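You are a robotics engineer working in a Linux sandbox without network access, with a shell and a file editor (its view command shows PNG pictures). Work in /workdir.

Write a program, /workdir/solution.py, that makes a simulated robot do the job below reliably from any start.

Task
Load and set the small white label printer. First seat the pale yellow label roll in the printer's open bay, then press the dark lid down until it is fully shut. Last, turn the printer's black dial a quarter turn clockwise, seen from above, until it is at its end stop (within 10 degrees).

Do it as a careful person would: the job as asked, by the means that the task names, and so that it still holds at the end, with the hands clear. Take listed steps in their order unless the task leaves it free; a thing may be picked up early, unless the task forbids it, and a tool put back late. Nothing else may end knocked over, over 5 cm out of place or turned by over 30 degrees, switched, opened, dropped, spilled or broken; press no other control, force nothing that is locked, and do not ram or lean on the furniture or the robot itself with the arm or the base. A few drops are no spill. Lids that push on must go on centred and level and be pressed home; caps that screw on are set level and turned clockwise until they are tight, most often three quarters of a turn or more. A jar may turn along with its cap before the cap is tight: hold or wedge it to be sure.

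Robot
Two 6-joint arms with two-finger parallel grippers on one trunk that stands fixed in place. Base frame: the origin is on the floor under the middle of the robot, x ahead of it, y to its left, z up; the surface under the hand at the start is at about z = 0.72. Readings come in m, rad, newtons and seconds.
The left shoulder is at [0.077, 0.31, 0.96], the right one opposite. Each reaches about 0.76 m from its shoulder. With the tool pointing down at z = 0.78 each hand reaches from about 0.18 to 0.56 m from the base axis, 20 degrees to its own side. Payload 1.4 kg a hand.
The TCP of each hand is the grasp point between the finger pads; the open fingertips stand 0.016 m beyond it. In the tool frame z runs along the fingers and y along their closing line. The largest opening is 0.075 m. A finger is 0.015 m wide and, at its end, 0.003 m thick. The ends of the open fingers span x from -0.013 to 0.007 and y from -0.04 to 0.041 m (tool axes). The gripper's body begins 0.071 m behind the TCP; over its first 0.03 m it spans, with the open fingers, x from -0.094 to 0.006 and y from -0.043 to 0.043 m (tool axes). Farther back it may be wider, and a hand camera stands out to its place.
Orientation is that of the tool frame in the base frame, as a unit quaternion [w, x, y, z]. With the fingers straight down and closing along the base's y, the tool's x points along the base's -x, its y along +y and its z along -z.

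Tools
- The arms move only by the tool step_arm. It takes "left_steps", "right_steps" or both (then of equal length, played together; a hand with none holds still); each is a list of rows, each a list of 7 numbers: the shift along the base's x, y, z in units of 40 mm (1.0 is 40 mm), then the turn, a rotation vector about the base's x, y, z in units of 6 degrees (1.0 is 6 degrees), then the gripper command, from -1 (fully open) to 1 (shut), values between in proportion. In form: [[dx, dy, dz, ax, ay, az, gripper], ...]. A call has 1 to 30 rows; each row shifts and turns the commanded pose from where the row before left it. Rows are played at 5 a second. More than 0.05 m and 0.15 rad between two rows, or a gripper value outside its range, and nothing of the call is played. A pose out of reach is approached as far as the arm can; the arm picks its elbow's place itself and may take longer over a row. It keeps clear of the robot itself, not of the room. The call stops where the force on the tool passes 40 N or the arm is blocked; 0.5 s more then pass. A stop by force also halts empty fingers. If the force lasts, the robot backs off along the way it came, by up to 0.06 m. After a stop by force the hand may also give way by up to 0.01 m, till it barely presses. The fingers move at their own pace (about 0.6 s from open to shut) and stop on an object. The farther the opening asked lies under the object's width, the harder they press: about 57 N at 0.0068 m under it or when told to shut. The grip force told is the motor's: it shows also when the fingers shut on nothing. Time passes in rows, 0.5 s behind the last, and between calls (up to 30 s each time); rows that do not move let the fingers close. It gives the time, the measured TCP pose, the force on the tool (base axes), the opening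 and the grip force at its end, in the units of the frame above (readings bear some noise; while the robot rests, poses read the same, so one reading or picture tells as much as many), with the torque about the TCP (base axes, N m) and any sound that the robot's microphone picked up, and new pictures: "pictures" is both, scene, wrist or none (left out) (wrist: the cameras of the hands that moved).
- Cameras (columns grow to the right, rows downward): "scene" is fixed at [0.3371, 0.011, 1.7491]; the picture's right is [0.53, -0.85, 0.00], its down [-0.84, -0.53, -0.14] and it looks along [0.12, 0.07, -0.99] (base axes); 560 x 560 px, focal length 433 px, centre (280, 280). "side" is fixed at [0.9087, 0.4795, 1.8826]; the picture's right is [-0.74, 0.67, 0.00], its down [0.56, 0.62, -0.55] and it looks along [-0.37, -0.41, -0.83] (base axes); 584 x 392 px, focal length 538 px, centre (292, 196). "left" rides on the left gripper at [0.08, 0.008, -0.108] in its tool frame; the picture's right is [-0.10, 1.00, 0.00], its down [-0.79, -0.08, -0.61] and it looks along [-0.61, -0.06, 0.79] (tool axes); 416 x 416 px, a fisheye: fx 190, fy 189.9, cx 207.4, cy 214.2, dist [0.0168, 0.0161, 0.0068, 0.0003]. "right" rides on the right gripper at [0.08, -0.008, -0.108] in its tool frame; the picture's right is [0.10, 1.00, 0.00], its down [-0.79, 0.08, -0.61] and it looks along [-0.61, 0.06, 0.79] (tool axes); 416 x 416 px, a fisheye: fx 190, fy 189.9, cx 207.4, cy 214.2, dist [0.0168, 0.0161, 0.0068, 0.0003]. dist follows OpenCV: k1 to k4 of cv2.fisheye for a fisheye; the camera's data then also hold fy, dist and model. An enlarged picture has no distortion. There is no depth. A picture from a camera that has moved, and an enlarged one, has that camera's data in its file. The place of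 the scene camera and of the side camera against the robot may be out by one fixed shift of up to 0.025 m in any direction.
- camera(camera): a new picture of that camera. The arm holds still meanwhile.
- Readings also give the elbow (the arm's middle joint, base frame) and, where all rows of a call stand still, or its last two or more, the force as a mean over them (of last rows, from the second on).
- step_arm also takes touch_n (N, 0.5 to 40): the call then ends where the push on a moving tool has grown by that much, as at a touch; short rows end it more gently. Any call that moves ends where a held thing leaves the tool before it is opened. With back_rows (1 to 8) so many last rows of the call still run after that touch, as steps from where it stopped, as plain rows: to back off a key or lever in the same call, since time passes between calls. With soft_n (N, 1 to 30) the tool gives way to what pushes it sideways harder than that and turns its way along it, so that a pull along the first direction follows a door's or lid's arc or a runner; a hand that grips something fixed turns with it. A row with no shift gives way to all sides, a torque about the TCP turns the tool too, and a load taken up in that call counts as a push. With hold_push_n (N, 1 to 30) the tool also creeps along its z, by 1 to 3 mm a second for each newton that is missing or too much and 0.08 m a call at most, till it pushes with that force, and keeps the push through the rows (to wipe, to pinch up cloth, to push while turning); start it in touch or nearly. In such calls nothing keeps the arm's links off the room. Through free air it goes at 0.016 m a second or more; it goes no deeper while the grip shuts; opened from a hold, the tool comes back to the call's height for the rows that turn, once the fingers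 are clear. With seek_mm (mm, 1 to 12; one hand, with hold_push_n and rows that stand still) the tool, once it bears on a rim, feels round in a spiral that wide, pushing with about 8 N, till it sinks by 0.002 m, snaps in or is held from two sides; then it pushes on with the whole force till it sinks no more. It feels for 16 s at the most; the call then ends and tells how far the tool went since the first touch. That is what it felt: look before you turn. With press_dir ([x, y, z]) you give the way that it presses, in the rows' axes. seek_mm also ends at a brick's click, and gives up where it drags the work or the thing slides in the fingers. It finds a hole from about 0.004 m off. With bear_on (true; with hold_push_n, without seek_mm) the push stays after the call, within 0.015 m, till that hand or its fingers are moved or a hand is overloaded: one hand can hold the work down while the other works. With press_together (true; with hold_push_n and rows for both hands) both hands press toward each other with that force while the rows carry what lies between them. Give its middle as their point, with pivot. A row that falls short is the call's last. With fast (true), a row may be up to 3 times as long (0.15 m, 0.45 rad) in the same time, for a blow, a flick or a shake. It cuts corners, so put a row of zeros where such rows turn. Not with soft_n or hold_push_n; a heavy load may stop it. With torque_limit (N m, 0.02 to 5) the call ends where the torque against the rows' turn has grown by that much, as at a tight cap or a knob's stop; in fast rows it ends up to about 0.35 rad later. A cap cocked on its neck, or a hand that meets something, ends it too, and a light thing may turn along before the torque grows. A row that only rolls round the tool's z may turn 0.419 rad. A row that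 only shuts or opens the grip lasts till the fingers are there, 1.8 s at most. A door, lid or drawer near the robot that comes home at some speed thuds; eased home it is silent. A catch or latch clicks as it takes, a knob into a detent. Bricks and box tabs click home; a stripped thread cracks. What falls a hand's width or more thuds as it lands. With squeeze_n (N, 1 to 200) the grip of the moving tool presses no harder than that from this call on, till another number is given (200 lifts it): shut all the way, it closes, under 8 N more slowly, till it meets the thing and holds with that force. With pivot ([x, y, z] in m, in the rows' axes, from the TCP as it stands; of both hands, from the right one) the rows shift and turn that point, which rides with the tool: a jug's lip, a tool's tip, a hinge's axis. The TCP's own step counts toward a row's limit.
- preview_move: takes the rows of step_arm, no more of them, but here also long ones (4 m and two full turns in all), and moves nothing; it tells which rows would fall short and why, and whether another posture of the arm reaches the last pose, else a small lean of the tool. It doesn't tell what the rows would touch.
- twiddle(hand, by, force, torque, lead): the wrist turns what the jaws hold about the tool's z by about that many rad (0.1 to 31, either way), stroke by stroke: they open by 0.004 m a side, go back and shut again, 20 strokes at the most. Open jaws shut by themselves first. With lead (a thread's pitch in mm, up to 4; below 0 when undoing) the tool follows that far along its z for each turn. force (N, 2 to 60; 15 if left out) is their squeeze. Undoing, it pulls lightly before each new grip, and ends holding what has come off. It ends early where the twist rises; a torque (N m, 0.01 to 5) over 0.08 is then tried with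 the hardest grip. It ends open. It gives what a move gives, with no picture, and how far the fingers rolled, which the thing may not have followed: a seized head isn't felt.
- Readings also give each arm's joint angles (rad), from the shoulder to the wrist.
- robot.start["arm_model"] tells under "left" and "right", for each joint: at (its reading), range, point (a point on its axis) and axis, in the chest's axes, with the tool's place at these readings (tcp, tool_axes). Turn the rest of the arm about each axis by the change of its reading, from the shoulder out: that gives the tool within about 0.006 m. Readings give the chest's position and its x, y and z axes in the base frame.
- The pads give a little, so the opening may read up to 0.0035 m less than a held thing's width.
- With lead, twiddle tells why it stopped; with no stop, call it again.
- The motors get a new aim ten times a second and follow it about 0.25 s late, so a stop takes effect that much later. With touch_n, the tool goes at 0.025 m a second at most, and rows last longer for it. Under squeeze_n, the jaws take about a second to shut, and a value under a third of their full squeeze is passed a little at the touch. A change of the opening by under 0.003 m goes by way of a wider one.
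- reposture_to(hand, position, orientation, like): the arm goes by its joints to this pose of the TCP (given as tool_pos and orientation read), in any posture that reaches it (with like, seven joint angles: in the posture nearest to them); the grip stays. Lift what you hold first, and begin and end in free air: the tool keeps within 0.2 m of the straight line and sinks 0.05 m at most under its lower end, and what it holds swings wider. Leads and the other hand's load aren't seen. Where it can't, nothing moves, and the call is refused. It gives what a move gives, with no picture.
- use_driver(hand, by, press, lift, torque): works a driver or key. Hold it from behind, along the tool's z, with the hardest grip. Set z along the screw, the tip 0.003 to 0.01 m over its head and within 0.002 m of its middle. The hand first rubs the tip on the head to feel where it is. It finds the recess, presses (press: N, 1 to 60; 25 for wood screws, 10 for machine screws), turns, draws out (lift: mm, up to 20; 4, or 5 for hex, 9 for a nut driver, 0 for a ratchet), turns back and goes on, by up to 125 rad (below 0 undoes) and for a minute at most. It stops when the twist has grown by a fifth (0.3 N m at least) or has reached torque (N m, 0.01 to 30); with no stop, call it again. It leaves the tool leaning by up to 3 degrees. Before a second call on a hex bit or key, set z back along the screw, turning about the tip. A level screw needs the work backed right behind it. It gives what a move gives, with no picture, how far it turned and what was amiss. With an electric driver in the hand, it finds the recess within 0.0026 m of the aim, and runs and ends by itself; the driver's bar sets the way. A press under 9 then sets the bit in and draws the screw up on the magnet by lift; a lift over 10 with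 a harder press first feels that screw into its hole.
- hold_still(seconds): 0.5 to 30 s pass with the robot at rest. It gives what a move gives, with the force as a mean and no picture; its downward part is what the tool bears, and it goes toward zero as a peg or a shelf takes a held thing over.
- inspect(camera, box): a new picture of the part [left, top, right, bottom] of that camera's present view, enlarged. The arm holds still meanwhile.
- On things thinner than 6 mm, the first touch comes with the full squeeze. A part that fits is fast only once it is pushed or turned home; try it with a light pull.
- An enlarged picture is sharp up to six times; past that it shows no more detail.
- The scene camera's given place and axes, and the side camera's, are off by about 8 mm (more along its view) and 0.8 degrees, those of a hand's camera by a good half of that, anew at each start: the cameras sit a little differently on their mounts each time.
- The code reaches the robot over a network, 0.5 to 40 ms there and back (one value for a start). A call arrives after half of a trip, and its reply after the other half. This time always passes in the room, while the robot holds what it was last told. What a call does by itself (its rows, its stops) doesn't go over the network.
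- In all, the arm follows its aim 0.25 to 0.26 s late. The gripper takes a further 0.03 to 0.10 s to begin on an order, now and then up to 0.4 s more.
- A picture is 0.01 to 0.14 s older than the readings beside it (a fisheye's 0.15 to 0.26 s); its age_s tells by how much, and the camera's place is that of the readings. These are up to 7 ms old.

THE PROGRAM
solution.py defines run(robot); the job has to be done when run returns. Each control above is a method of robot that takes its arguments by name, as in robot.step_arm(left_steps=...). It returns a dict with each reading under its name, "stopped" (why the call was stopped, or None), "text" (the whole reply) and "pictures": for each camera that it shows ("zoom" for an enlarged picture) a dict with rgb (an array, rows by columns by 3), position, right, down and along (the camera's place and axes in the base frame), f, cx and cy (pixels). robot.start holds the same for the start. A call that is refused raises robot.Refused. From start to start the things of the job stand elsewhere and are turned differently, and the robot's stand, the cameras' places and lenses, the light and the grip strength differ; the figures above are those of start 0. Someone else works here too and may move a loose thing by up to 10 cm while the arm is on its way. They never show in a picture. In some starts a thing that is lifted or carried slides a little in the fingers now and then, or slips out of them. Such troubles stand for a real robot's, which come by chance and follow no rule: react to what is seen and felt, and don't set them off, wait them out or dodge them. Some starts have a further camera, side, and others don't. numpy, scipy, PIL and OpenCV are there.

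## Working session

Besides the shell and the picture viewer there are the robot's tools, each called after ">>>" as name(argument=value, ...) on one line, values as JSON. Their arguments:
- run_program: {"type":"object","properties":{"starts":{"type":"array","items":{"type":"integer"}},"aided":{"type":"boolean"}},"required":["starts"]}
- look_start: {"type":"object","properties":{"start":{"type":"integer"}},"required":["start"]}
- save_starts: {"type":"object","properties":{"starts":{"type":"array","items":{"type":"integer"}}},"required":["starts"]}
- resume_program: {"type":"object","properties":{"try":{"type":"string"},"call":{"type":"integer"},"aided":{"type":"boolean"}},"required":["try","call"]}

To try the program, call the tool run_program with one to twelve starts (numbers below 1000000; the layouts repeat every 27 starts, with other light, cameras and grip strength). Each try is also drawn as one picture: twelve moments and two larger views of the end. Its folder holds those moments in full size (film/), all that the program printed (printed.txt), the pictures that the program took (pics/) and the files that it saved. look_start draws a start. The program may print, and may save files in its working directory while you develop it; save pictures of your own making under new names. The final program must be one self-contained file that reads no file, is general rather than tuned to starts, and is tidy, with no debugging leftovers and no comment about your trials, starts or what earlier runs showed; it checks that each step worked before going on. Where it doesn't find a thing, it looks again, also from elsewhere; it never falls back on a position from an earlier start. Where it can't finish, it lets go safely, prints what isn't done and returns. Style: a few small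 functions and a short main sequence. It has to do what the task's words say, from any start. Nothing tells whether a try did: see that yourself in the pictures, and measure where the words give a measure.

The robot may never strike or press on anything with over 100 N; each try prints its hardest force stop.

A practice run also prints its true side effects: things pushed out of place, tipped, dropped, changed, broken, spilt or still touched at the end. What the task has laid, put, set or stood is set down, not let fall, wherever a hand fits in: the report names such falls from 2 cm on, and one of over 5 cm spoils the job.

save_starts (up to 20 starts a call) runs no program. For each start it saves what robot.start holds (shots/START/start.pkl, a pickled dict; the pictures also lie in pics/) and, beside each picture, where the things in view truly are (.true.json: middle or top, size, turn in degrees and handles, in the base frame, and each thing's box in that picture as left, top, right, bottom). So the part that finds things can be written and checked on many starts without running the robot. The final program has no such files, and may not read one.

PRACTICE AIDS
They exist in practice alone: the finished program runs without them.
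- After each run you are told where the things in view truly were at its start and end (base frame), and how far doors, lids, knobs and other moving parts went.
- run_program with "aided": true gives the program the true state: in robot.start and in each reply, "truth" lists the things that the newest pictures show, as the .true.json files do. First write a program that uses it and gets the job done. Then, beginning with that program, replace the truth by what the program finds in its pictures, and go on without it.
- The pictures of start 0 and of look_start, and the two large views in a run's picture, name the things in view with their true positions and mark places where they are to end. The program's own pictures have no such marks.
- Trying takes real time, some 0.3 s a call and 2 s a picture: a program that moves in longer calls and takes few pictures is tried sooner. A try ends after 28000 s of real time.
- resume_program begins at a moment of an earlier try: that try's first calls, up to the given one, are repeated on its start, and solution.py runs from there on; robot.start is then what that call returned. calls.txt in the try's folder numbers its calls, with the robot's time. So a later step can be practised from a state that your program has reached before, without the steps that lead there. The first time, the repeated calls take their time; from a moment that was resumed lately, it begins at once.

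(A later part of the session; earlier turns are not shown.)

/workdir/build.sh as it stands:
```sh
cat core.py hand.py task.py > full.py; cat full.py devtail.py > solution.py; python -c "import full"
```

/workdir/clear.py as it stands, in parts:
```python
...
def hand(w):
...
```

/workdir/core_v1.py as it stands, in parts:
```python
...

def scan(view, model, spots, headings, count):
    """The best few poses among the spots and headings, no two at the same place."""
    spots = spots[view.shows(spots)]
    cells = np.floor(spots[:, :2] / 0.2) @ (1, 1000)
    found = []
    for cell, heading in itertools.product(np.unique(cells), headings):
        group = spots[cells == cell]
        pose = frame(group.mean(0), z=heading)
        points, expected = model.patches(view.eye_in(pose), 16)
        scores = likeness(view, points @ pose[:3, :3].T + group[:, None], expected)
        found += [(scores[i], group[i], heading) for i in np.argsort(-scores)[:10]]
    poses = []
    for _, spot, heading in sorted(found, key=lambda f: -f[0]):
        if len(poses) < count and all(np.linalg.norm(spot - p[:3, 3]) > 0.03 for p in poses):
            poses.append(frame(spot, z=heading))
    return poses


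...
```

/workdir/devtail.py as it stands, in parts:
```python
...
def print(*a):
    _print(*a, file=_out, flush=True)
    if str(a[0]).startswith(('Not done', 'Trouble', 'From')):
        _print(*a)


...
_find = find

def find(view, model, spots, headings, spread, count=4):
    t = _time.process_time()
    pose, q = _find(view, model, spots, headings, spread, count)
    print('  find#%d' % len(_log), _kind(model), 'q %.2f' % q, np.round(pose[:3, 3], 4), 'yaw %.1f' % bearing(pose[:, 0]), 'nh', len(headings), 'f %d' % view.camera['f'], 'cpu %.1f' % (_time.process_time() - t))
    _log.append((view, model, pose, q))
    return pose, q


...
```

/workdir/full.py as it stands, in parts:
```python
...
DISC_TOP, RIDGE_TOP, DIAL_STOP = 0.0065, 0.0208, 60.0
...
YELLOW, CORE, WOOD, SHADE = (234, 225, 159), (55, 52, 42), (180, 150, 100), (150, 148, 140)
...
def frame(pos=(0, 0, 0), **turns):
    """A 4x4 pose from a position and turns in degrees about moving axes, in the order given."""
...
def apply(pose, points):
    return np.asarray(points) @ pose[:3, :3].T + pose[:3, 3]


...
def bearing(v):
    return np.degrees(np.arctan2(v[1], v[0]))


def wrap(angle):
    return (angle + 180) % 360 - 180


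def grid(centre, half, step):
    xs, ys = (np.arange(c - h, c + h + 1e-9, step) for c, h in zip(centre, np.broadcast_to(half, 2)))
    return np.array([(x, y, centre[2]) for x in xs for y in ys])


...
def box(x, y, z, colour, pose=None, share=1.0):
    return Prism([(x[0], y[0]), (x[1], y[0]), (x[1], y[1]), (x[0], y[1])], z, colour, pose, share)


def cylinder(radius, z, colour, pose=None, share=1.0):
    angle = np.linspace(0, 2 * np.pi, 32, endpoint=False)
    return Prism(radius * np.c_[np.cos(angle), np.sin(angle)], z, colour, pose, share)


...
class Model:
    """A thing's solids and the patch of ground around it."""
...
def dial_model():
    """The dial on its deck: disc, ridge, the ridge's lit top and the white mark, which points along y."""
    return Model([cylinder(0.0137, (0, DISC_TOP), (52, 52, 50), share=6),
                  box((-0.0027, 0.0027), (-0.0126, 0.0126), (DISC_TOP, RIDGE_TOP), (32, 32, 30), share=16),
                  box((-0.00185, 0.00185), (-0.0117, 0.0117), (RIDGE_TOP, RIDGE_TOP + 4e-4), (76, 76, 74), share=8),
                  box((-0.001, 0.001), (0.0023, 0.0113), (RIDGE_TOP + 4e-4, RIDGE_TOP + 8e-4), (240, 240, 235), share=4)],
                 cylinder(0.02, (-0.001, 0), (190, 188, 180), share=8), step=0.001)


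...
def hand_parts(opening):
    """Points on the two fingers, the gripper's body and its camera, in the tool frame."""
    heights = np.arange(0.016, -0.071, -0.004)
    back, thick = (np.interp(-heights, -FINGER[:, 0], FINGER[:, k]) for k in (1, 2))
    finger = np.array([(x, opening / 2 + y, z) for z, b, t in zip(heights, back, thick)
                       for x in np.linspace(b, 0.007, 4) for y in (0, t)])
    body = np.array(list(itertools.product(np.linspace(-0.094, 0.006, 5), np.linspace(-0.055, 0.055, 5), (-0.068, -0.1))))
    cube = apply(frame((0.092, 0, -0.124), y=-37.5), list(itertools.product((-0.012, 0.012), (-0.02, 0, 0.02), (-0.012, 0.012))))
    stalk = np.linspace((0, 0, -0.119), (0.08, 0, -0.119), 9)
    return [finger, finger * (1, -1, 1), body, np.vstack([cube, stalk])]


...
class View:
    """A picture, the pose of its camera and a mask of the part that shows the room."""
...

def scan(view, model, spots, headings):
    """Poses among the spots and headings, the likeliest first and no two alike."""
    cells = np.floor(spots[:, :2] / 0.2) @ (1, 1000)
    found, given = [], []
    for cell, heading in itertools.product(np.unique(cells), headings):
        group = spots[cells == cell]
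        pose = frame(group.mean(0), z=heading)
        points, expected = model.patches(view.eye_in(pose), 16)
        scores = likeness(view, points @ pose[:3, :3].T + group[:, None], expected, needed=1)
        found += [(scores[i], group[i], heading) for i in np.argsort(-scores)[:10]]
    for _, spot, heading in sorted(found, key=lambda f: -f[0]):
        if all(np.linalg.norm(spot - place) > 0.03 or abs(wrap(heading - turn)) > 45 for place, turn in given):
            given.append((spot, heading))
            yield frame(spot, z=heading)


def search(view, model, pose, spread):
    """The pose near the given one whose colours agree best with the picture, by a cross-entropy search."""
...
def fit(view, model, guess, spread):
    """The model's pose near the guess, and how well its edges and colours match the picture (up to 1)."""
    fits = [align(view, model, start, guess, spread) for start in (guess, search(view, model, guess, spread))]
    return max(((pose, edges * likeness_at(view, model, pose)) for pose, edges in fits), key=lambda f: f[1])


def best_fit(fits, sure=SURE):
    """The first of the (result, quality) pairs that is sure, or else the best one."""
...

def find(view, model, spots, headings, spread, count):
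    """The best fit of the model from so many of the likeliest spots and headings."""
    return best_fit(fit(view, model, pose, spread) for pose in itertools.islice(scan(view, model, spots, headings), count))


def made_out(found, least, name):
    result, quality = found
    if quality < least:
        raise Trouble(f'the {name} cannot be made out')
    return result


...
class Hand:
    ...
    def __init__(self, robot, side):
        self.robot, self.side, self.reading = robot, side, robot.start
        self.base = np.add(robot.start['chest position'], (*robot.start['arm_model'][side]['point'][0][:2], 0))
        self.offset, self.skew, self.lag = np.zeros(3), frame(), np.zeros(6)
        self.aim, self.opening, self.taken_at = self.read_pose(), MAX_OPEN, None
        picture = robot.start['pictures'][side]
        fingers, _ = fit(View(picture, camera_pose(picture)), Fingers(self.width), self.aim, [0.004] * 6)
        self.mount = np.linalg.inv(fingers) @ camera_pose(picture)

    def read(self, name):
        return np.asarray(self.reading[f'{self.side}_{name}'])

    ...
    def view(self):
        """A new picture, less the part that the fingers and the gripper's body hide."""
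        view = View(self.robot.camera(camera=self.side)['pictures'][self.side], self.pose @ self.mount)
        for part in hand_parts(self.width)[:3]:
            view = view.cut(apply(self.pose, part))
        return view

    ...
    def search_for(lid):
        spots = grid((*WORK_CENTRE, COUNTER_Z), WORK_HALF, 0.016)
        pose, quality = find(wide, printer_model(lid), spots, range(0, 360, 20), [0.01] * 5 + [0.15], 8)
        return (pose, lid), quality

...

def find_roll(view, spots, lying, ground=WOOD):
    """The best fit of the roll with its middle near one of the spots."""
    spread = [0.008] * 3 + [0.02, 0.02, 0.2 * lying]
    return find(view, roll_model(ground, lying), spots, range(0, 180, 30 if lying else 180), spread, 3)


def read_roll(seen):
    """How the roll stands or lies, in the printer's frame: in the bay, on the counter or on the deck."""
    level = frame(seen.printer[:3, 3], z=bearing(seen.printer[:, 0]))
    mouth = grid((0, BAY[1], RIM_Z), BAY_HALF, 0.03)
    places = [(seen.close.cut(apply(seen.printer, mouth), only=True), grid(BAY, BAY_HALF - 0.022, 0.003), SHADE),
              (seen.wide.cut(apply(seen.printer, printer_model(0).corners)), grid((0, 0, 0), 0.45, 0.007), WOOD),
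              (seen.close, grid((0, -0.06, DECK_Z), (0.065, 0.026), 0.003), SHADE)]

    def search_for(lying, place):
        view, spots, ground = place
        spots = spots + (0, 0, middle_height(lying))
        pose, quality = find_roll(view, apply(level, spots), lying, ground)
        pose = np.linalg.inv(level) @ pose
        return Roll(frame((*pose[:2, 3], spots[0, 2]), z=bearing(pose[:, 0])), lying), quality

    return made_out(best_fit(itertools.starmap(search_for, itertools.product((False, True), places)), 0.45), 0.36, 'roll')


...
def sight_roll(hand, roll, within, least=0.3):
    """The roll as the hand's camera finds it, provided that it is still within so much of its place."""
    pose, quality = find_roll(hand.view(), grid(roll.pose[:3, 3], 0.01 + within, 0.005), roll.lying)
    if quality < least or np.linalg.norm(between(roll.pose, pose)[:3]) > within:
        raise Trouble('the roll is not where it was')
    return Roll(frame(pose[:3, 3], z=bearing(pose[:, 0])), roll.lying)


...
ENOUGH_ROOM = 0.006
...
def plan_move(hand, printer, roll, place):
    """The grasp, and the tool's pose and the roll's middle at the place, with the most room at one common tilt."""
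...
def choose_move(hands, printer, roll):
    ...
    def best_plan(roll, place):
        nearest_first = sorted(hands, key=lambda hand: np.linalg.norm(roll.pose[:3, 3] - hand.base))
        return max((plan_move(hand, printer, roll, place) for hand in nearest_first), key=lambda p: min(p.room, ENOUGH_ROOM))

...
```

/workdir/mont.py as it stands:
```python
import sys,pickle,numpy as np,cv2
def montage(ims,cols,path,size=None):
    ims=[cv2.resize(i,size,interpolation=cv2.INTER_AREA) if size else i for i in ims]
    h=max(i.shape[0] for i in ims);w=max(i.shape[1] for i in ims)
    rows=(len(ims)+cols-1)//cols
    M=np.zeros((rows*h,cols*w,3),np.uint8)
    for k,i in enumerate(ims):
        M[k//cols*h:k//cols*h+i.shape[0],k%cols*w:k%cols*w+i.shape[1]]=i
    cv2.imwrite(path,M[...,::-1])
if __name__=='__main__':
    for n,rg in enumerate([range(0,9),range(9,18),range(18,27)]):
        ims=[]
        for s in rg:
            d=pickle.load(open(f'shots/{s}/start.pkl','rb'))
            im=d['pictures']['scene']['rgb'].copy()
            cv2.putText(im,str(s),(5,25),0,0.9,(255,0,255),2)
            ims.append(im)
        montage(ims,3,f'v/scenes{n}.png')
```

```bash
cd /workdir && cut -c1-200 runs/024_start34/log.txt | sed -n 22,125p
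```

```text
   mv l t 32.1 [0.5298 0.1635 0.801 ] err [ -7.8   1.9 -16.6] [0.7 1.9 0.1] lag [-3  1 -5  0  0  0] F [ 4.1  0.3 -2.8] M [ 0.01 -0.01 -0.01] w 0.051 56.8 slack 0.156  
   mv l t 36.5 [0.4016 0.2225 0.8404] err [ 1.6  2.5 -1.6] [ 0.8 -1.1 -0.9] lag [0 0 0 0 0 0] F [-2.9 -0.8 -0.2] M [ 0.05 -0.03 -0.06] w 0.051 57.0 slack 0.076  
   mv l t 38.0 [0.4022 0.2233 0.7619] err [ 2.2  3.3 -0.1] [ 0.9 -1.1 -0.7] lag [0 0 0 0 0 0] F [ 0.4 -0.6  0. ] M [0.05 0.03 0.  ] w 0.051 56.5 slack 0.082  
   mv l t 39.2 [0.4002 0.221  0.7604] err [ 0.2  1.  -1.6] [-0.2 -0.1 -0.2] lag [-2 -3  0 -1  1  1] F [-3.3 -0.6  0.5] M [ 0.07 -0.05  0.  ] w 0.051 57.1 slack 0.081  
   mv l t 41.1 [0.3991 0.2209 0.7615] err [-0.9  0.9 -0.5] [-0.2  0.4 -0.2] lag [-2 -3  0 -1  1  1] F [-4.1 -0.7  1.2] M [ 0.06 -0.09 -0.05] w 0.0746 0.1 slack 0.080  
   mv l t 42.8 [0.3974 0.2216 0.8531] err [-1.7  0.7 -8.4] [-0.2  1.1  0.2] lag [0 0 0 0 0 0] F [ 0.9 -0.6 -2.1] M [ 0.01 -0.02  0.02] w 0.0746 0.1 slack 0.072  
   mv l t 44.8 [0.4104 0.222  0.9187] err [-0.9  0.7 -7.4] [-0.2  1.4 -0. ] lag [0 0 0 0 0 0] F [ 0.   0.3 -1.7] M [ 0.02 -0.04 -0.03] w 0.0746 0.0 slack 0.070  
   mv l t 47.7 [0.2525 0.3305 1.0184] err [ 2.5  0.5 -1.6] [-0.  0. -0.] lag [0 0 0 0 0 0] F [ 3.8 -0.1  1.9] M [-0.06 -0.05  0.05] w 0.0746 0.2 slack 0.147  
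   TRUE scene [(' roll', [0.396, 0.225, 0.746], -42.0, 90), ('l lid', 105.0), (' dial', -30.0)]
  find#8 printer q 0.74 [ 0.5184 -0.0271  0.7123] yaw -133.7 nh 18 f 769 cpu 3.3
  overview#9 scene [ 0.5159 -0.0258  0.7257] yaw -134.0 LID 1.04 2.62
  find#10 roll q 0.00 [ 0.5609 -0.0024  0.7549] yaw 0.0 nh 1 f 1889 cpu 0.5
  find#11 roll q 0.31 [ 0.5703 -0.2972  0.7535] yaw -0.0 nh 1 f 769 cpu 1.7
  find#12 roll q 0.08 [0.4741 0.0527 0.7988] yaw 0.0 nh 1 f 1889 cpu 1.0
  find#13 roll q 0.04 [ 0.506  -0.0578  0.7645] yaw 27.1 nh 6 f 1889 cpu 1.4
  find#14 roll q 0.70 [0.3982 0.2133 0.7483] yaw 49.4 nh 6 f 769 cpu 1.9
SURVEY read_roll (array([-0.0902, -0.2509,  0.026 ]), -177, True)
  plan left bay room 0.0119 tilt 32 heading -41 radial -14 slack 0.269 0.032 [0.     0.0365 0.038 ] turn -0
  plan right bay room -0.0124 tilt 52 heading 124 radial 57 slack -0.027 0.030 [0.     0.0425 0.038 ] turn -0
   mv l t 66.1 [0.4622 0.0163 0.8915] err [-0.8  4.4  1.5] [0.2 0.5 0.4] lag [0 0 0 0 0 0] F [-3.9  3.3  0.1] M [-0.04  0.    0.04] w 0.0746 0.1 slack 0.096  
  find#15 printer q 0.60 [ 0.5096 -0.0197  0.7204] yaw -134.1 nh 1 f 190 cpu 1.1
  sighted [ 0.5094 -0.019   0.72  ] dz -0.0016 skew [0.3 1.5 1.9]
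  plan left bay room 0.0119 tilt 32 heading -41 radial -14 slack 0.276 0.042 [0.     0.0365 0.038 ] turn -0
   mv l t 70.8 [0.393  0.22   0.8814] err [ 1.3 -0.2 -3.8] [0.6 0.5 0.5] lag [0 0 0 0 0 0] F [ 5.3 -1.2 -0.2] M [0.05 0.03 0.04] w 0.0746 0.1 slack 0.232  
  find#16 roll q 0.52 [0.3937 0.2278 0.7441] yaw 49.6 nh 6 f 190 cpu 1.5
  plan left bay room 0.0119 tilt 32 heading -40 radial -12 slack 0.275 0.042 [0.     0.0365 0.038 ] turn -0
   mv l t 74.8 [0.3946 0.2286 0.8148] err [0.9 0.8 1.5] [ 0.4 -0.2  0.3] lag [0 0 0 0 0 0] F [ 0.3 -0.4  2.3] M [0.03 0.08 0.07] w 0.0746 0.0 slack 0.263  
  find#17 roll q 0.24 [0.383  0.2369 0.7378] yaw 51.1 nh 6 f 190 cpu 1.3
Trouble: the roll is not where it was
   mv l t 78.5 [0.4172 0.2258 0.9029] err [-2.7  1.2 -7. ] [0.3 1.  0.2] lag [0 0 0 0 0 0] F [-0.7 -0.8 -2.1] M [ 0.   -0.06  0.04] w 0.0746 0.1 slack 0.263  
   mv l t 81.6 [0.2509 0.329  1.0175] err [ 0.9 -1.  -2.5] [ 0.1  0.3 -0.2] lag [0 0 0 0 0 0] F [-3.  -1.6 -2.4] M [ 0.02 -0.04  0.02] w 0.0746 0.1 slack 0.149  
   TRUE scene [(' roll', [0.396, 0.225, 0.746], -42.0, 90), ('l lid', 105.0), (' dial', -30.0)]
  find#18 printer q 0.75 [ 0.5185 -0.0271  0.7123] yaw -133.7 nh 18 f 769 cpu 3.2
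  overview#19 scene [ 0.5159 -0.0258  0.7258] yaw -134.0 LID 1.04 2.62
  find#20 roll q 0.00 [ 0.5598 -0.001   0.7547] yaw 0.0 nh 1 f 1889 cpu 0.5
  find#21 roll q 0.30 [ 0.5703 -0.297   0.7537] yaw -0.0 nh 1 f 769 cpu 1.7
  find#22 roll q 0.08 [0.4494 0.0396 0.7949] yaw 0.0 nh 1 f 1889 cpu 0.9
  find#23 roll q 0.04 [ 0.5061 -0.0577  0.7646] yaw 26.8 nh 6 f 1889 cpu 1.4
  find#24 roll q 0.69 [0.3982 0.2134 0.7484] yaw 49.4 nh 6 f 769 cpu 2.0
SURVEY read_roll (array([-0.0902, -0.2508,  0.026 ]), -177, True)
  plan left bay room 0.0119 tilt 32 heading -41 radial -14 slack 0.269 0.032 [0.     0.0365 0.038 ] turn -0
  plan right bay room -0.0124 tilt 52 heading 124 radial 57 slack -0.027 0.030 [0.     0.0425 0.038 ] turn -0
   mv l t 99.8 [0.4631 0.0159 0.8902] err [0.1 3.9 0.2] [0.4 0.4 0.5] lag [0 0 0 0 0 0] F [-4.3  2.8  0.2] M [0.02 0.01 0.  ] w 0.0746 0.1 slack 0.097  
  find#25 printer q 0.59 [ 0.5099 -0.019   0.7202] yaw -133.8 nh 1 f 190 cpu 0.9
  sighted [ 0.5089 -0.0195  0.72  ] dz -0.0016 skew [0.7 1.7 2. ]
  plan left bay room 0.0119 tilt 32 heading -41 radial -14 slack 0.278 0.043 [0.     0.0365 0.038 ] turn -0
   mv l t 104.2 [0.3934 0.2215 0.8825] err [ 2.2  1.8 -2.7] [ 0.6 -0.2  0.4] lag [0 0 0 0 0 0] F [ 3.5 -0.7  0.2] M [0.01 0.   0.03] w 0.0746 0.0 slack 0.235  
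  find#26 roll q 0.54 [0.3936 0.2276 0.7438] yaw 49.4 nh 6 f 190 cpu 1.4
  plan left bay room 0.0119 tilt 32 heading -41 radial -12 slack 0.277 0.043 [0.     0.0365 0.038 ] turn -0
   mv l t 108.2 [0.3945 0.2285 0.8157] err [0.9 0.9 2.6] [ 0.6 -0.5  0.4] lag [0 0 0 0 0 0] F [-0.6  0.1  2.2] M [0.04 0.06 0.07] w 0.0746 0.1 slack 0.266  
  find#27 roll q 0.24 [0.3835 0.2365 0.737 ] yaw 52.5 nh 6 f 190 cpu 1.3
Trouble: the roll is not where it was
   mv l t 111.9 [0.4181 0.2248 0.9034] err [-1.8  0.5 -6.6] [0.4 1.  0.1] lag [0 0 0 0 0 0] F [-0.4 -0.1 -2.3] M [-0.02 -0.05  0.01] w 0.0746 0.1 slack 0.264  
   mv l t 115.1 [0.2498 0.3313 1.018 ] err [-0.2  1.3 -2. ] [-0.1  0.6 -0.3] lag [0 0 0 0 0 0] F [-2.6 -0.2 -2.5] M [-0.01  0.01  0.  ] w 0.0746 0.2 slack 0.149  
   TRUE scene [(' roll', [0.396, 0.225, 0.746], -42.0, 90), ('l lid', 105.0), (' dial', -30.0)]
  find#28 printer q 0.75 [ 0.5185 -0.0271  0.7123] yaw -133.7 nh 18 f 769 cpu 3.2
  overview#29 scene [ 0.5159 -0.0258  0.7258] yaw -134.0 LID 1.04 2.62
  find#30 roll q 0.00 [5.588e-01 7.000e-04 7.536e-01] yaw 0.0 nh 1 f 1889 cpu 0.5
  find#31 roll q 0.29 [ 0.5704 -0.2972  0.7535] yaw -0.0 nh 1 f 769 cpu 1.7
  find#32 roll q 0.09 [0.4753 0.0518 0.7986] yaw -0.0 nh 1 f 1889 cpu 0.9
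  find#33 roll q 0.03 [ 0.5052 -0.0565  0.764 ] yaw 1.7 nh 6 f 1889 cpu 1.4
  find#34 roll q 0.70 [0.3982 0.2133 0.7484] yaw 49.4 nh 6 f 769 cpu 2.0
SURVEY read_roll (array([-0.0902, -0.2508,  0.026 ]), -177, True)
  plan left bay room 0.0119 tilt 32 heading -41 radial -14 slack 0.271 0.033 [0.     0.0365 0.038 ] turn -0
  plan right bay room -0.0124 tilt 52 heading 124 radial 57 slack -0.027 0.030 [0.     0.0425 0.038 ] turn -0
   mv l t 133.2 [0.4629 0.0152 0.8891] err [-0.1  3.2 -0.9] [0.5 0.4 0.5] lag [0 0 0 0 0 0] F [-4.7  2.6 -0.4] M [-0.05  0.03 -0.02] w 0.0746 0.0 slack 0.097  
  find#35 printer q 0.64 [ 0.5087 -0.0196  0.7198] yaw -134.0 nh 1 f 190 cpu 1.1
  sighted [ 0.5091 -0.0203  0.72  ] dz -0.0016 skew [0.7 1.4 1.9]
  plan left bay room 0.0119 tilt 32 heading -41 radial -14 slack 0.277 0.041 [0.     0.0365 0.038 ] turn -0
   mv l t 137.8 [0.3952 0.2191 0.8814] err [ 3.8  0.2 -3.8] [0.8 0.4 0.3] lag [0 0 0 0 0 0] F [ 2.9 -0.5  0.5] M [ 0.06 -0.02  0.07] w 0.0746 0.0 slack 0.231  
  find#36 roll q 0.53 [0.3937 0.2268 0.7443] yaw 49.5 nh 6 f 190 cpu 1.5
  plan left bay room 0.0119 tilt 32 heading -40 radial -12 slack 0.276 0.041 [0.     0.0365 0.038 ] turn -0
   mv l t 142.0 [0.3957 0.2274 0.8156] err [2.  0.6 2. ] [ 0.6 -0.1  0.3] lag [0 0 0 0 0 0] F [-0.6 -0.8  1.6] M [0.03 0.06 0.08] w 0.0746 0.0 slack 0.262  
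  find#37 roll q 0.24 [0.3831 0.2365 0.7386] yaw 50.9 nh 6 f 190 cpu 1.4
Trouble: the roll is not where it was
   mv l t 145.8 [0.4179 0.2249 0.9027] err [-2.   1.5 -7.7] [0.7 1.1 0.2] lag [0 0 0 0 0 0] F [ 0.9 -0.5 -1.8] M [-0.02  0.    0.01] w 0.0746 0.1 slack 0.263  
   mv l t 149.0 [0.2505 0.3302 1.0181] err [ 0.5  0.2 -1.9] [ 0.1  0.4 -0.4] lag [0 0 0 0 0 0] F [-2.1  0.3 -1.7] M [ 0.01 -0.03 -0.06] w 0.0746 0.0 slack 0.148  
   TRUE scene [(' roll', [0.396, 0.225, 0.746], -42.0, 90), ('l lid', 105.0), (' dial', -30.0)]
  find#38 printer q 0.75 [ 0.5184 -0.0271  0.7124] yaw -133.7 nh 18 f 769 cpu 3.3
  overview#39 scene [ 0.5158 -0.0258  0.7258] yaw -134.0 LID 1.04 2.61
  find#40 roll q -0.00 [ 0.5653 -0.0071  0.758 ] yaw -0.0 nh 1 f 1889 cpu 0.5
  find#41 roll q 0.30 [ 0.5703 -0.2971  0.7537] yaw -0.0 nh 1 f 769 cpu 1.6
  find#42 roll q 0.08 [0.4743 0.0527 0.7978] yaw 0.0 nh 1 f 1889 cpu 0.9
  find#43 roll q 0.04 [ 0.5058 -0.0579  0.7647] yaw 27.7 nh 6 f 1889 cpu 1.4
  find#44 roll q 0.70 [0.3982 0.2133 0.7484] yaw 49.4 nh 6 f 769 cpu 2.0
SURVEY read_roll (array([-0.0902, -0.2508,  0.026 ]), -177, True)
  plan left bay room 0.0119 tilt 32 heading -41 radial -14 slack 0.270 0.033 [0.     0.0365 0.038 ] turn -0
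  plan right bay room -0.0124 tilt 52 heading 124 radial 57 slack -0.027 0.030 [0.     0.0455 0.038 ] turn -0
   mv l t 167.3 [0.4652 0.014  0.8898] err [ 2.2  2.  -0.2] [0.4 0.2 0.4] lag [0 0 0 0 0 0] F [-0.6  0.8  1. ] M [0.   0.02 0.04] w 0.0746 0.1 slack 0.094  
  find#45 printer q 0.65 [ 0.5089 -0.0204  0.72  ] yaw -134.1 nh 1 f 190 cpu 1.1
  sighted [ 0.5096 -0.0195  0.72  ] dz -0.0017 skew [0.4 1.4 2. ]
  plan left bay room 0.0119 tilt 32 heading -41 radial -14 slack 0.276 0.041 [0.     0.0365 0.038 ] turn -0
   mv l t 171.9 [0.3955 0.2216 0.8835] err [ 3.6  2.  -1.7] [0.8 0.  0.6] lag [0 0 0 0 0 0] F [ 4.5 -2.1 -0.3] M [ 0.01 -0.05  0.05] w 0.0746 0.1 slack 0.230  
  find#46 roll q 0.54 [0.3944 0.2276 0.7439] yaw 49.2 nh 6 f 190 cpu 1.4
  plan left bay room 0.0119 tilt 32 heading -41 radial -12 slack 0.274 0.041 [0.     0.0365 0.038 ] turn -0
   mv l t 175.9 [0.3988 0.2302 0.8153] err [4.4 2.6 2.2] [ 0.6 -0.2  0.4] lag [0 0 0 0 0 0] F [-0.1  0.3  1.4] M [0.01 0.05 0.1 ] w 0.0746 0.0 slack 0.259  
  find#47 roll q 0.56 [0.3955 0.2262 0.7433] yaw 49.5 nh 6 f 190 cpu 1.4
  plan left bay room 0.0119 tilt 32 heading -40 radial -12 slack 0.274 0.041 [0.     0.0365 0.038 ] turn -0
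   mv l t 179.7 [0.3985 0.2292 0.7646] err [3.  3.  2.1] [ 0.7 -0.1  0. ] lag [0 0 0 0 0 0] F [ 0.3 -0.4  2.7] M [0.   0.05 0.04] w 0.0746 0.1 slack 0.270  
   mv l t 180.8 [0.3958 0.2263 0.7624] err [ 0.3  0.1 -0.1] [ 0.3 -0.1 -0. ] lag [-2 -2 -2 -1  0  0] F [-1.1  0.8  1.5] M [ 0.01  0.05 -0.02] w 0.0746 0.0 slack 0.273  
  find#48 roll q 0.46 [0.3962 0.2243 0.7434] yaw 53.4 nh 6 f 190 cpu 1.4
   mv l t 184.4 [0.3956 0.2262 0.762 ] err [ 0.1 -0.  -0.5] [ 0.2 -0.   0. ] lag [-2 -2 -2 -1  0  0] F [-1.2  0.1  3.2] M [0.05 0.07 0.  ] w 0.0442 56.8 slack 0.274  
   mv l t 186.4 [0.4168 0.2241 0.8113] err [ -6.9   1.6 -11.5] [0.7 1.8 0.3] lag [-2 -2 -2 -1  0  0] F [ 0.8 -0.3 -2.5] M [-0.05 -0.05 -0.03] w 0.0442 57.1 slack 0.275  
   mv l t 189.9 [ 0.5166 -0.0224  0.8839] err [-1.2  5.1 -3.3] [0.7 0.6 0.1] lag [0 0 0 0 0 0] F [-12.    6.9  -2.8] M [-0.06 -0.08  0.  ] w 0.0442 57.0 slack 0.043  
```

View /workdir/runs/024_start34/film.png

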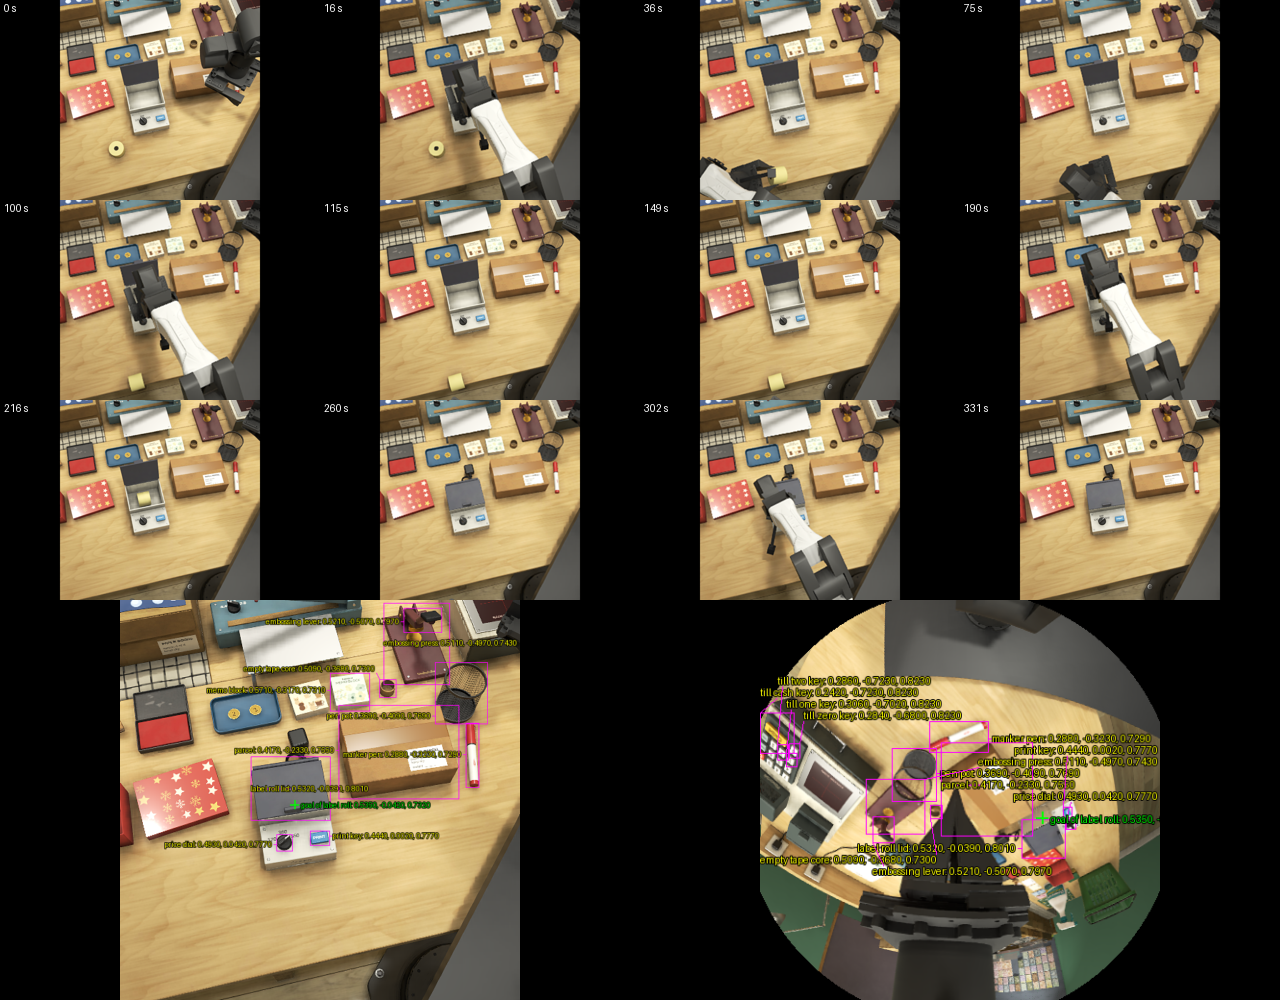

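```bash
cd /workdir && cat zm.py; python zm.py 024_start34:16,17,47,48
```

```text
import sys,glob,cv2,re
from mont import montage
ims=[]
for a in sys.argv[1:]:
    run,ks=a.split(':')
    for k in ks.split(','): ims.append(cv2.imread(glob.glob(f'runs/{run}/fit{int(k):02d}.jpg')[0])[...,::-1])
n=len(ims);cols=2 if n<=4 else 3 if n<=9 else 4
s=min(800,1700//cols)
montage(ims,cols,'v/fits.png',(s,s))
```

View /workdir/v/fits.png

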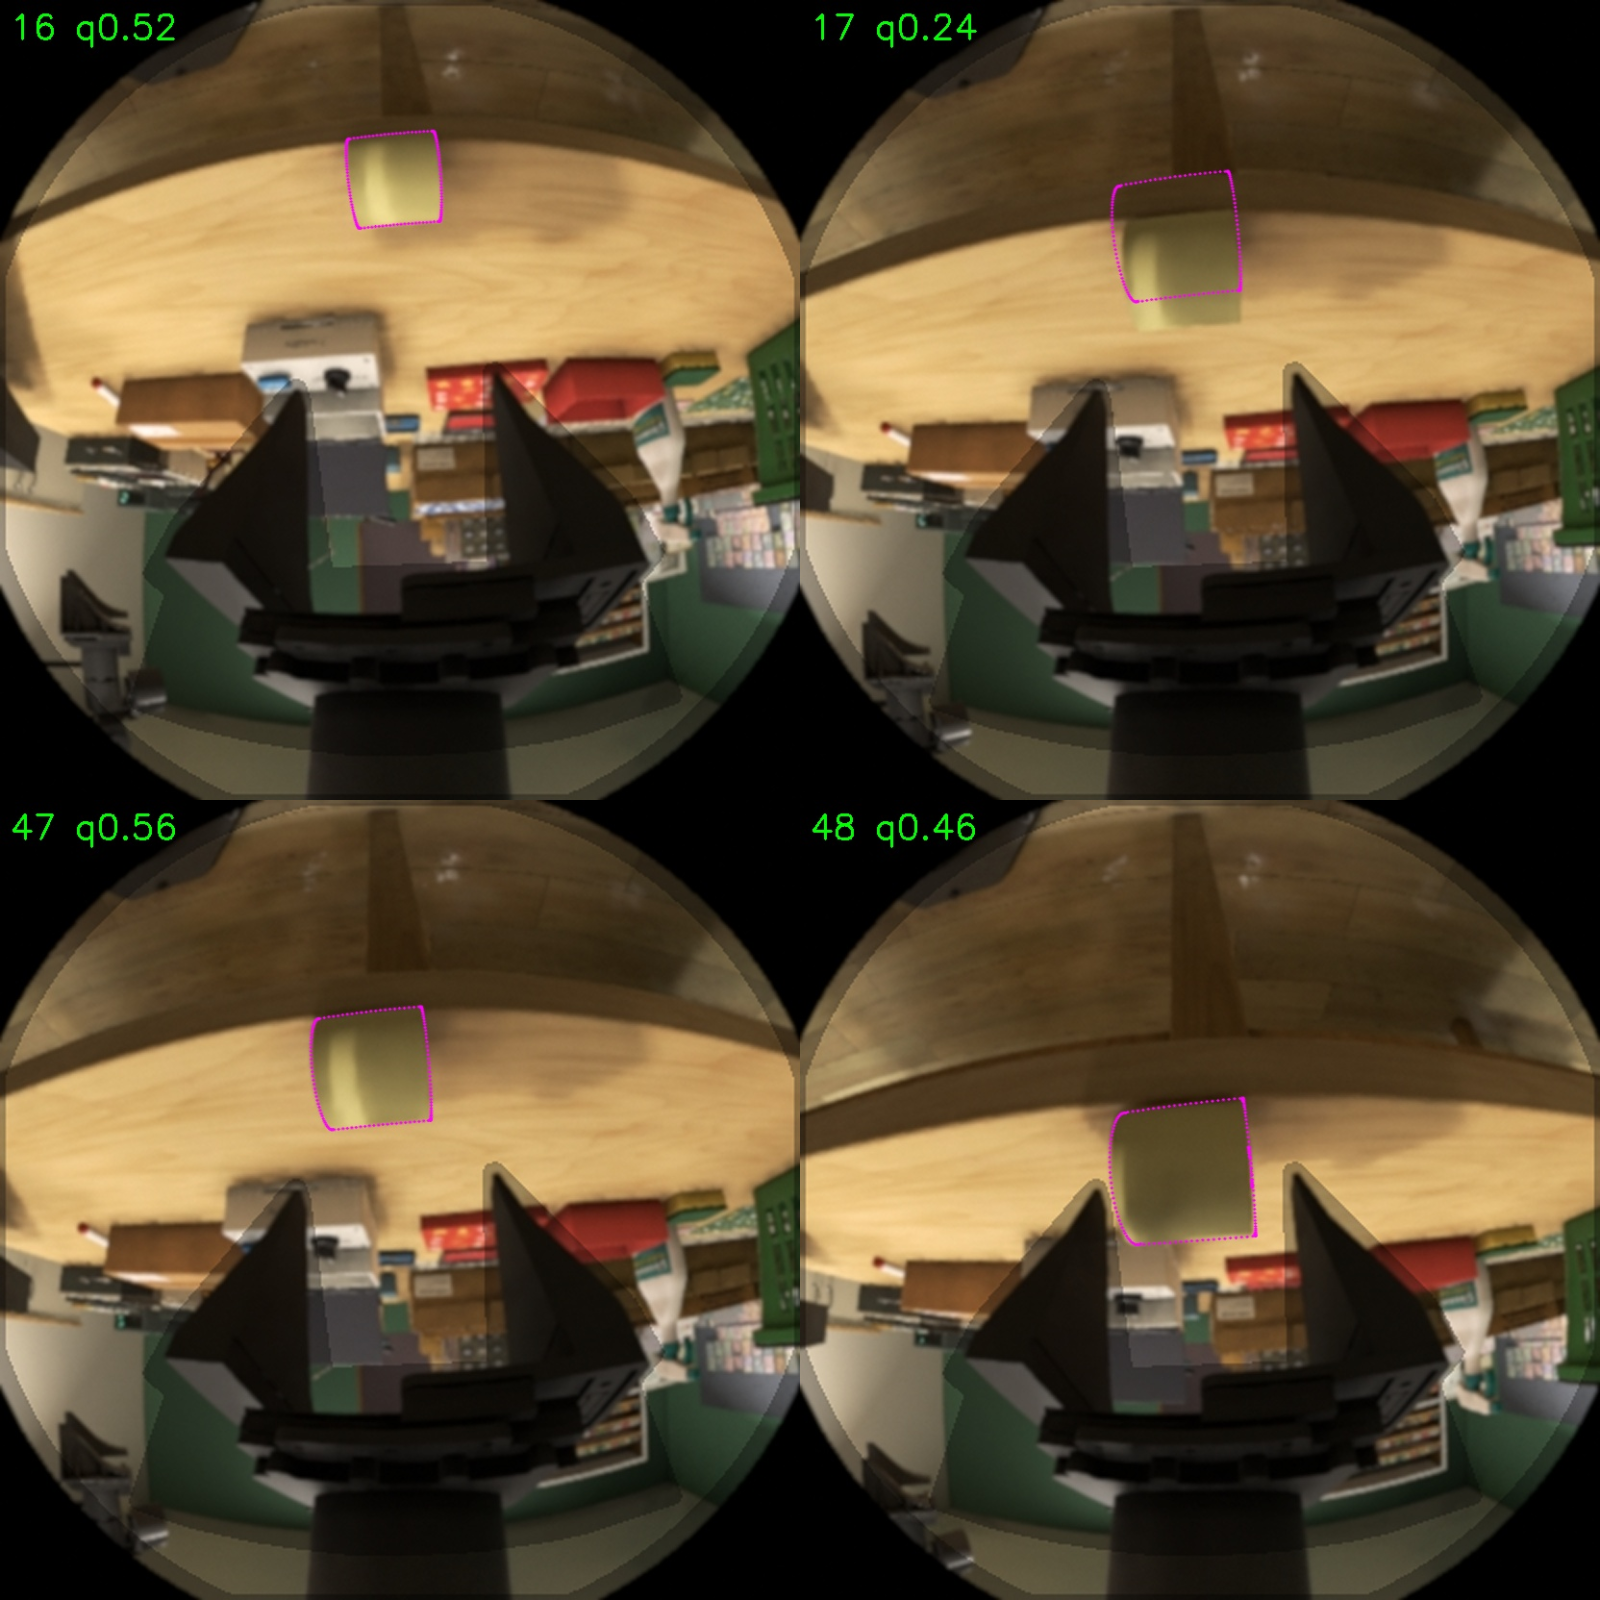

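```bash
cd /workdir && cat ed.py && python - <<'EOF'
import re
def sub(f,a,b):
    s=open(f).read(); assert s.count(a)==1,(f,a,s.count(a)); open(f,'w').write(s.replace(a,b))
sub('core.py','''def scan(view, model, spots, headings):
    """Poses among the spots and headings, the likeliest first and no two alike."""''','''def scan(view, model, spots, headings, count):
    """The likeliest few poses among the spots and headings, no two alike."""''')
sub('core.py','''        if all(np.linalg.norm(spot - place) > 0.03 or abs(wrap(heading - turn)) > 45 for place, turn in given):
            given.append((spot, heading))
            yield frame(spot, z=heading)
''','''        if all(np.linalg.norm(spot - place) > 0.03 or abs(wrap(heading - turn)) > 45 for place, turn in given):
            given.append((spot, heading))
        if len(given) == count:
            break
    return [frame(spot, z=heading) for spot, heading in given]
''')
sub('core.py','''def find(view, model, spots, headings, spread, count):
    """The best fit of the model from so many of the likeliest spots and headings."""
    return best_fit(fit(view, model, pose, spread) for pose in itertools.islice(scan(view, model, spots, headings), count))
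''','''def find(view, model, spots, headings, spread, count, expected=()):
    """The best fit of the model from so many of the likeliest spots and headings, or from where it is expected."""
    return best_fit(fit(view, model, pose, spread) for pose in [*scan(view, model, spots, headings, count), *expected])
''')
sub('task.py','''def find_roll(view, spots, lying, ground=WOOD):''','''def find_roll(view, spots, lying, ground=WOOD, expected=()):''')
sub('task.py','''range(0, 180, 30 if lying else 180), spread, 3)''','''range(0, 180, 30 if lying else 180), spread, 3, expected)''')
sub('task.py','''    pose, quality = find_roll(hand.view(), grid(roll.pose[:3, 3], 0.01 + within, 0.005), roll.lying)
''','''    spots = grid(roll.pose[:3, 3], 0.01 + within, 0.005)
    pose, quality = find_roll(hand.view(), spots, roll.lying, expected=[roll.pose])
''')
sub('devtail.py','''def find(view, model, spots, headings, spread, count=4):''','''def find(view, model, spots, headings, spread, *a):''')
sub('devtail.py','''_find(view, model, spots, headings, spread, count)''','''_find(view, model, spots, headings, spread, *a)''')
EOF
sh build.sh; cat > t25.py <<'EOF'
import pickle
from full import *
F=pickle.load(open('runs/024_start34/fits.pkl','rb'))
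for k in (17,27,37):
    f=F[k]; v=View(f['camera'],f['cam']); v.open=np.unpackbits(f['open'])[:v.open.size].reshape(v.open.shape)
    prev=F[k-1]['pose']; prev=frame(prev[:3,3],z=bearing(prev[:,0]))
    p,q=find_roll(v,grid(prev[:3,3],0.03,0.005),True,expected=[prev])
    print(k,p[:3,3].round(4),bearing(p[:,0]),q)
EOF
export OMP_NUM_THREADS=1; python t25.py; grep -n "roll is not where" -B4 runs/021_start2/log.txt | cut -c1-170; grep -n "roll q 0.29" -B12 -A3 runs/021_start2/log.txt | cut -c1-170
```

```text
def sub(fn, old, new):
    s=open(fn).read()
    assert s.count(old)==1,(fn,old,s.count(old))
    open(fn,'w').write(s.replace(old,new))
def cut(fn,a,b,new):
    s=open(fn).read()
    i=s.index(a); j=s.index(b,i) if b else len(s)
    open(fn,'w').write(s[:i]+new+s[j:])
17 [0.3954 0.2261 0.743 ] 49.33606306304617 0.5333666171346392
27 [0.3948 0.2265 0.7433] 49.43258665144902 0.5425658226013184
37 [0.3952 0.2261 0.7432] 49.3055257849628 0.550258211467577
68-  plan left bay room 0.0065 tilt 42 heading -26 radial -26 slack 0.217 0.016 [0.     0.0365 0.0345] turn 0
69-   mv l t 87.6 [0.4665 0.1012 0.8152] err [1.3 0.4 3.5] [-0.2 -0.4  0.2] lag [0 0 0 0 0 0] F [ 0.5 -0.8  2.9] M [0.04 0.05 0.06] w 0.0746 0.0 slack 0.212  
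70-   TRUE left [(' roll', [0.53, 0.16, 0.742], -150.0, 0), ('l lid', 105.0), (' dial', -30.0), ('inter', [0.581, -0.015, 0.759], -135.0, 0)]
71-  find#18 roll q 0.29 [0.4985 0.0781 0.7696] yaw 0.0 nh 1 f 190 cpu 0.6
72:Trouble: the roll is not where it was
59-  plan right bay room -0.0065 tilt 52 heading 46 radial 46 slack 0.111 -0.014 [-0.005   0.0365  0.0345] turn 10
60-   mv l t 80.2 [0.5283 0.0376 0.8913] err [-0.7  3.3  1.3] [-0.4 -0.   0.6] lag [0 0 0 0 0 0] F [-9.9  6.5 -2.4] M [-0.08 -0.02  0.  ] w 0.0746 0.0 slack 0.058  
61-   TRUE left [(' roll', [0.465, 0.102, 0.742], -151.0, 0), ('l lid', 105.0), (' dial', -30.0), ('inter', [0.581, -0.015, 0.759], -135.0, 0)]
62-  find#16 printer q 0.70 [ 0.5825 -0.0204  0.7205] yaw -134.7 nh 1 f 190 cpu 1.2
63-  sighted [ 0.5828 -0.0195  0.72  ] dz -0.0003 skew [-0.9  1.3 -0.7]
64-  plan left bay room 0.0065 tilt 42 heading -26 radial -26 slack 0.215 0.016 [0.     0.0365 0.0345] turn 0
65-   mv l t 84.4 [0.4657 0.0993 0.8737] err [-0.2  0.6 -5.3] [0.2 0.8 0.3] lag [0 0 0 0 0 0] F [ 3.7 -2.3 -0.5] M [0.02 0.04 0.04] w 0.0746 0.0 slack 0.190  
66-   TRUE left [(' roll', [0.465, 0.102, 0.742], -151.0, 0), ('l lid', 105.0), (' dial', -30.0), ('inter', [0.581, -0.015, 0.759], -135.0, 0)]
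67-  find#17 roll q 0.73 [0.4652 0.1008 0.7453] yaw 0.0 nh 1 f 190 cpu 0.5
68-  plan left bay room 0.0065 tilt 42 heading -26 radial -26 slack 0.217 0.016 [0.     0.0365 0.0345] turn 0
69-   mv l t 87.6 [0.4665 0.1012 0.8152] err [1.3 0.4 3.5] [-0.2 -0.4  0.2] lag [0 0 0 0 0 0] F [ 0.5 -0.8  2.9] M [0.04 0.05 0.06] w 0.0746 0.0 slack 0.212  
70-   TRUE left [(' roll', [0.53, 0.16, 0.742], -150.0, 0), ('l lid', 105.0), (' dial', -30.0), ('inter', [0.581, -0.015, 0.759], -135.0, 0)]
71:  find#18 roll q 0.29 [0.4985 0.0781 0.7696] yaw 0.0 nh 1 f 190 cpu 0.6
72-Trouble: the roll is not where it was
73-   mv l t 90.6 [0.4828 0.0927 0.9032] err [-1.6  1.2 -8.9] [0.3 0.8 0.2] lag [0 0 0 0 0 0] F [ 1.   1.4 -1.2] M [-0.03  0.   -0.01] w 0.0746 0.1 slack 0.212  
74-   mv l t 93.9 [0.2494 0.3295 1.0167] err [-0.6 -0.5 -3.3] [-0.3  0.1  0.1] lag [0 0 0 0 0 0] F [-1.5  0.  -3.2] M [-0.03 -0.06 -0.02] w 0.0746 0.0 slack 0.151  
```

```bash
cd /workdir && python -m pyflakes full.py 2>&1 | head; python - <<'EOF'
import ast,re
s=open('full.py').read()
t=ast.parse(s)
names=set()
for n in ast.walk(t):
    if isinstance(n,(ast.FunctionDef,ast.ClassDef)): names.add(n.name)
for n in t.body:
    if isinstance(n,ast.Assign):
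        for x in ast.walk(n.targets[0]):
            if isinstance(x,ast.Name): names.add(x.id)
print([n for n in names if len(re.findall(r'\b'+n+r'\b',s))<2])
print(max(map(len,s.split('\n'))), [i+1 for i,l in enumerate(s.split('\n')) if len(l)>120])
EOF
cp full.py solution.py; grep -n "open(\|pickle\|truth" solution.py
```

```text
python3.13: No module named pyflakes
['run']
129 [241, 264, 265, 681, 766]
```

```bash
cd /workdir && python - <<'EOF'
from ed import sub
sub('core.py','''    return Model([cylinder(0.0137, (0, DISC_TOP), (52, 52, 50), share=6),
                  box((-0.0027, 0.0027), (-0.0126, 0.0126), (DISC_TOP, RIDGE_TOP), (32, 32, 30), share=16),
                  box((-0.00185, 0.00185), (-0.0117, 0.0117), (RIDGE_TOP, RIDGE_TOP + 4e-4), (76, 76, 74), share=8),
                  box((-0.001, 0.001), (0.0023, 0.0113), (RIDGE_TOP + 4e-4, RIDGE_TOP + 8e-4), (240, 240, 235), share=4)],''','''    top, mark = (RIDGE_TOP, RIDGE_TOP + 4e-4), (RIDGE_TOP + 4e-4, RIDGE_TOP + 8e-4)
    return Model([cylinder(0.0137, (0, DISC_TOP), (52, 52, 50), share=6),
                  box((-0.0027, 0.0027), (-0.0126, 0.0126), (DISC_TOP, RIDGE_TOP), (32, 32, 30), share=16),
                  box((-0.00185, 0.00185), (-0.0117, 0.0117), top, (76, 76, 74), share=8),
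                  box((-0.001, 0.001), (0.0023, 0.0113), mark, (240, 240, 235), share=4)],''')
sub('core.py','''    body = np.array(list(itertools.product(np.linspace(-0.094, 0.006, 5), np.linspace(-0.055, 0.055, 5), (-0.068, -0.1))))
    cube = apply(frame((0.092, 0, -0.124), y=-37.5), list(itertools.product((-0.012, 0.012), (-0.02, 0, 0.02), (-0.012, 0.012))))
    stalk = np.linspace((0, 0, -0.119), (0.08, 0, -0.119), 9)
    return [finger, finger * (1, -1, 1), body, np.vstack([cube, stalk])]''','''    body = list(itertools.product(np.linspace(-0.094, 0.006, 5), np.linspace(-0.055, 0.055, 5), (-0.068, -0.1)))
    cube = list(itertools.product((-0.012, 0.012), (-0.02, 0, 0.02), (-0.012, 0.012)))
    stalk = np.linspace((0, 0, -0.119), (0.08, 0, -0.119), 9)
    camera = np.vstack([apply(frame((0.092, 0, -0.124), y=-37.5), cube), stalk])
    return [finger, finger * (1, -1, 1), np.array(body), camera]''')
sub('task.py','''    return made_out(best_fit(itertools.starmap(search_for, itertools.product((False, True), places)), 0.45), 0.36, 'roll')''','''    fits = (search_for(lying, *place) for lying in (False, True) for place in places)
    return made_out(best_fit(fits, sure=0.45), 0.36, 'roll')''')
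sub('task.py','''    def search_for(lying, place):
        view, spots, ground = place
''','''    def search_for(lying, view, spots, ground):
''')
sub('task.py','''        return max((plan_move(hand, printer, roll, place) for hand in nearest_first), key=lambda p: min(p.room, ENOUGH_ROOM))''','''        plans = [plan_move(hand, printer, roll, place) for hand in nearest_first]
        return max(plans, key=lambda plan: min(plan.room, ENOUGH_ROOM))''')
sub('hand.py','''        fingers, _ = fit(View(picture''','''        fingers, _ = fit(View(picture''')
EOF
sh build.sh; awk 'length>120' full.py; cp full.py solution.py; grep -n "turn_dial" -A3 full.py | head -3; sed -n '/^def turn_dial/,/^# ---/p' full.py
```

```text
844:def turn_dial(hands, printer, dial):
845-    """Straddle the dial's ridge, close lightly on it and turn until the soft wrist bears against the stop."""
846-    hand = facing(hands, printer, bearing(printer[:, 1]))
def turn_dial(hands, printer, dial):
    """Straddle the dial's ridge, close lightly on it and turn until the soft wrist bears against the stop."""
    hand = facing(hands, printer, bearing(printer[:, 1]))

    def on_dial(angle, height=0.0):
        tip = apply(printer, DIAL + (0, 0, DISC_TOP + 0.007 + height))
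        leans = sorted(range(-30, 31), key=abs)
        poses = [with_tip_at(tip, tool_frame(tip, bearing(printer[:, 1]) - angle, tilt, lean)) for lean in leans]
        return hand.first_in_reach(poses, 0.025)

    hand.opening = ASTRIDE
    hand.travel(hand.reaching(printer @ tool_frame(DIAL + (0, 0, 0.1), 120, 25), 0.04))
    printer = sight_printer(hand, hand.view(), printer, 0, 0.048)
    above = apply(printer, DIAL + (0, 0, 0.05))
    tilt = max(range(20, 46), key=lambda t: min(hand.slack(tool_frame(above, hand.radial(above), t)), 0.035))
    hand.settle(on_dial(dial, 0.03), 0.004)
    printer = sight_printer(hand, hand.view(), printer, 0)
    if hand.settle(on_dial(dial), 0.002) > 0.005:
        raise Trouble("the fingers did not get astride the dial's ridge")
    path = [on_dial(angle) for angle in np.linspace(dial, DIAL_STOP + 8, 9)[1:]]
    try:
        hand.grip(0.0072 + 0.01 * abs(path[-1][2, 1]))
        for pose in path:
            hand.step(pose)
    finally:
        hand.grip(ASTRIDE)


# ---------------------------------------------------------------- the job
```

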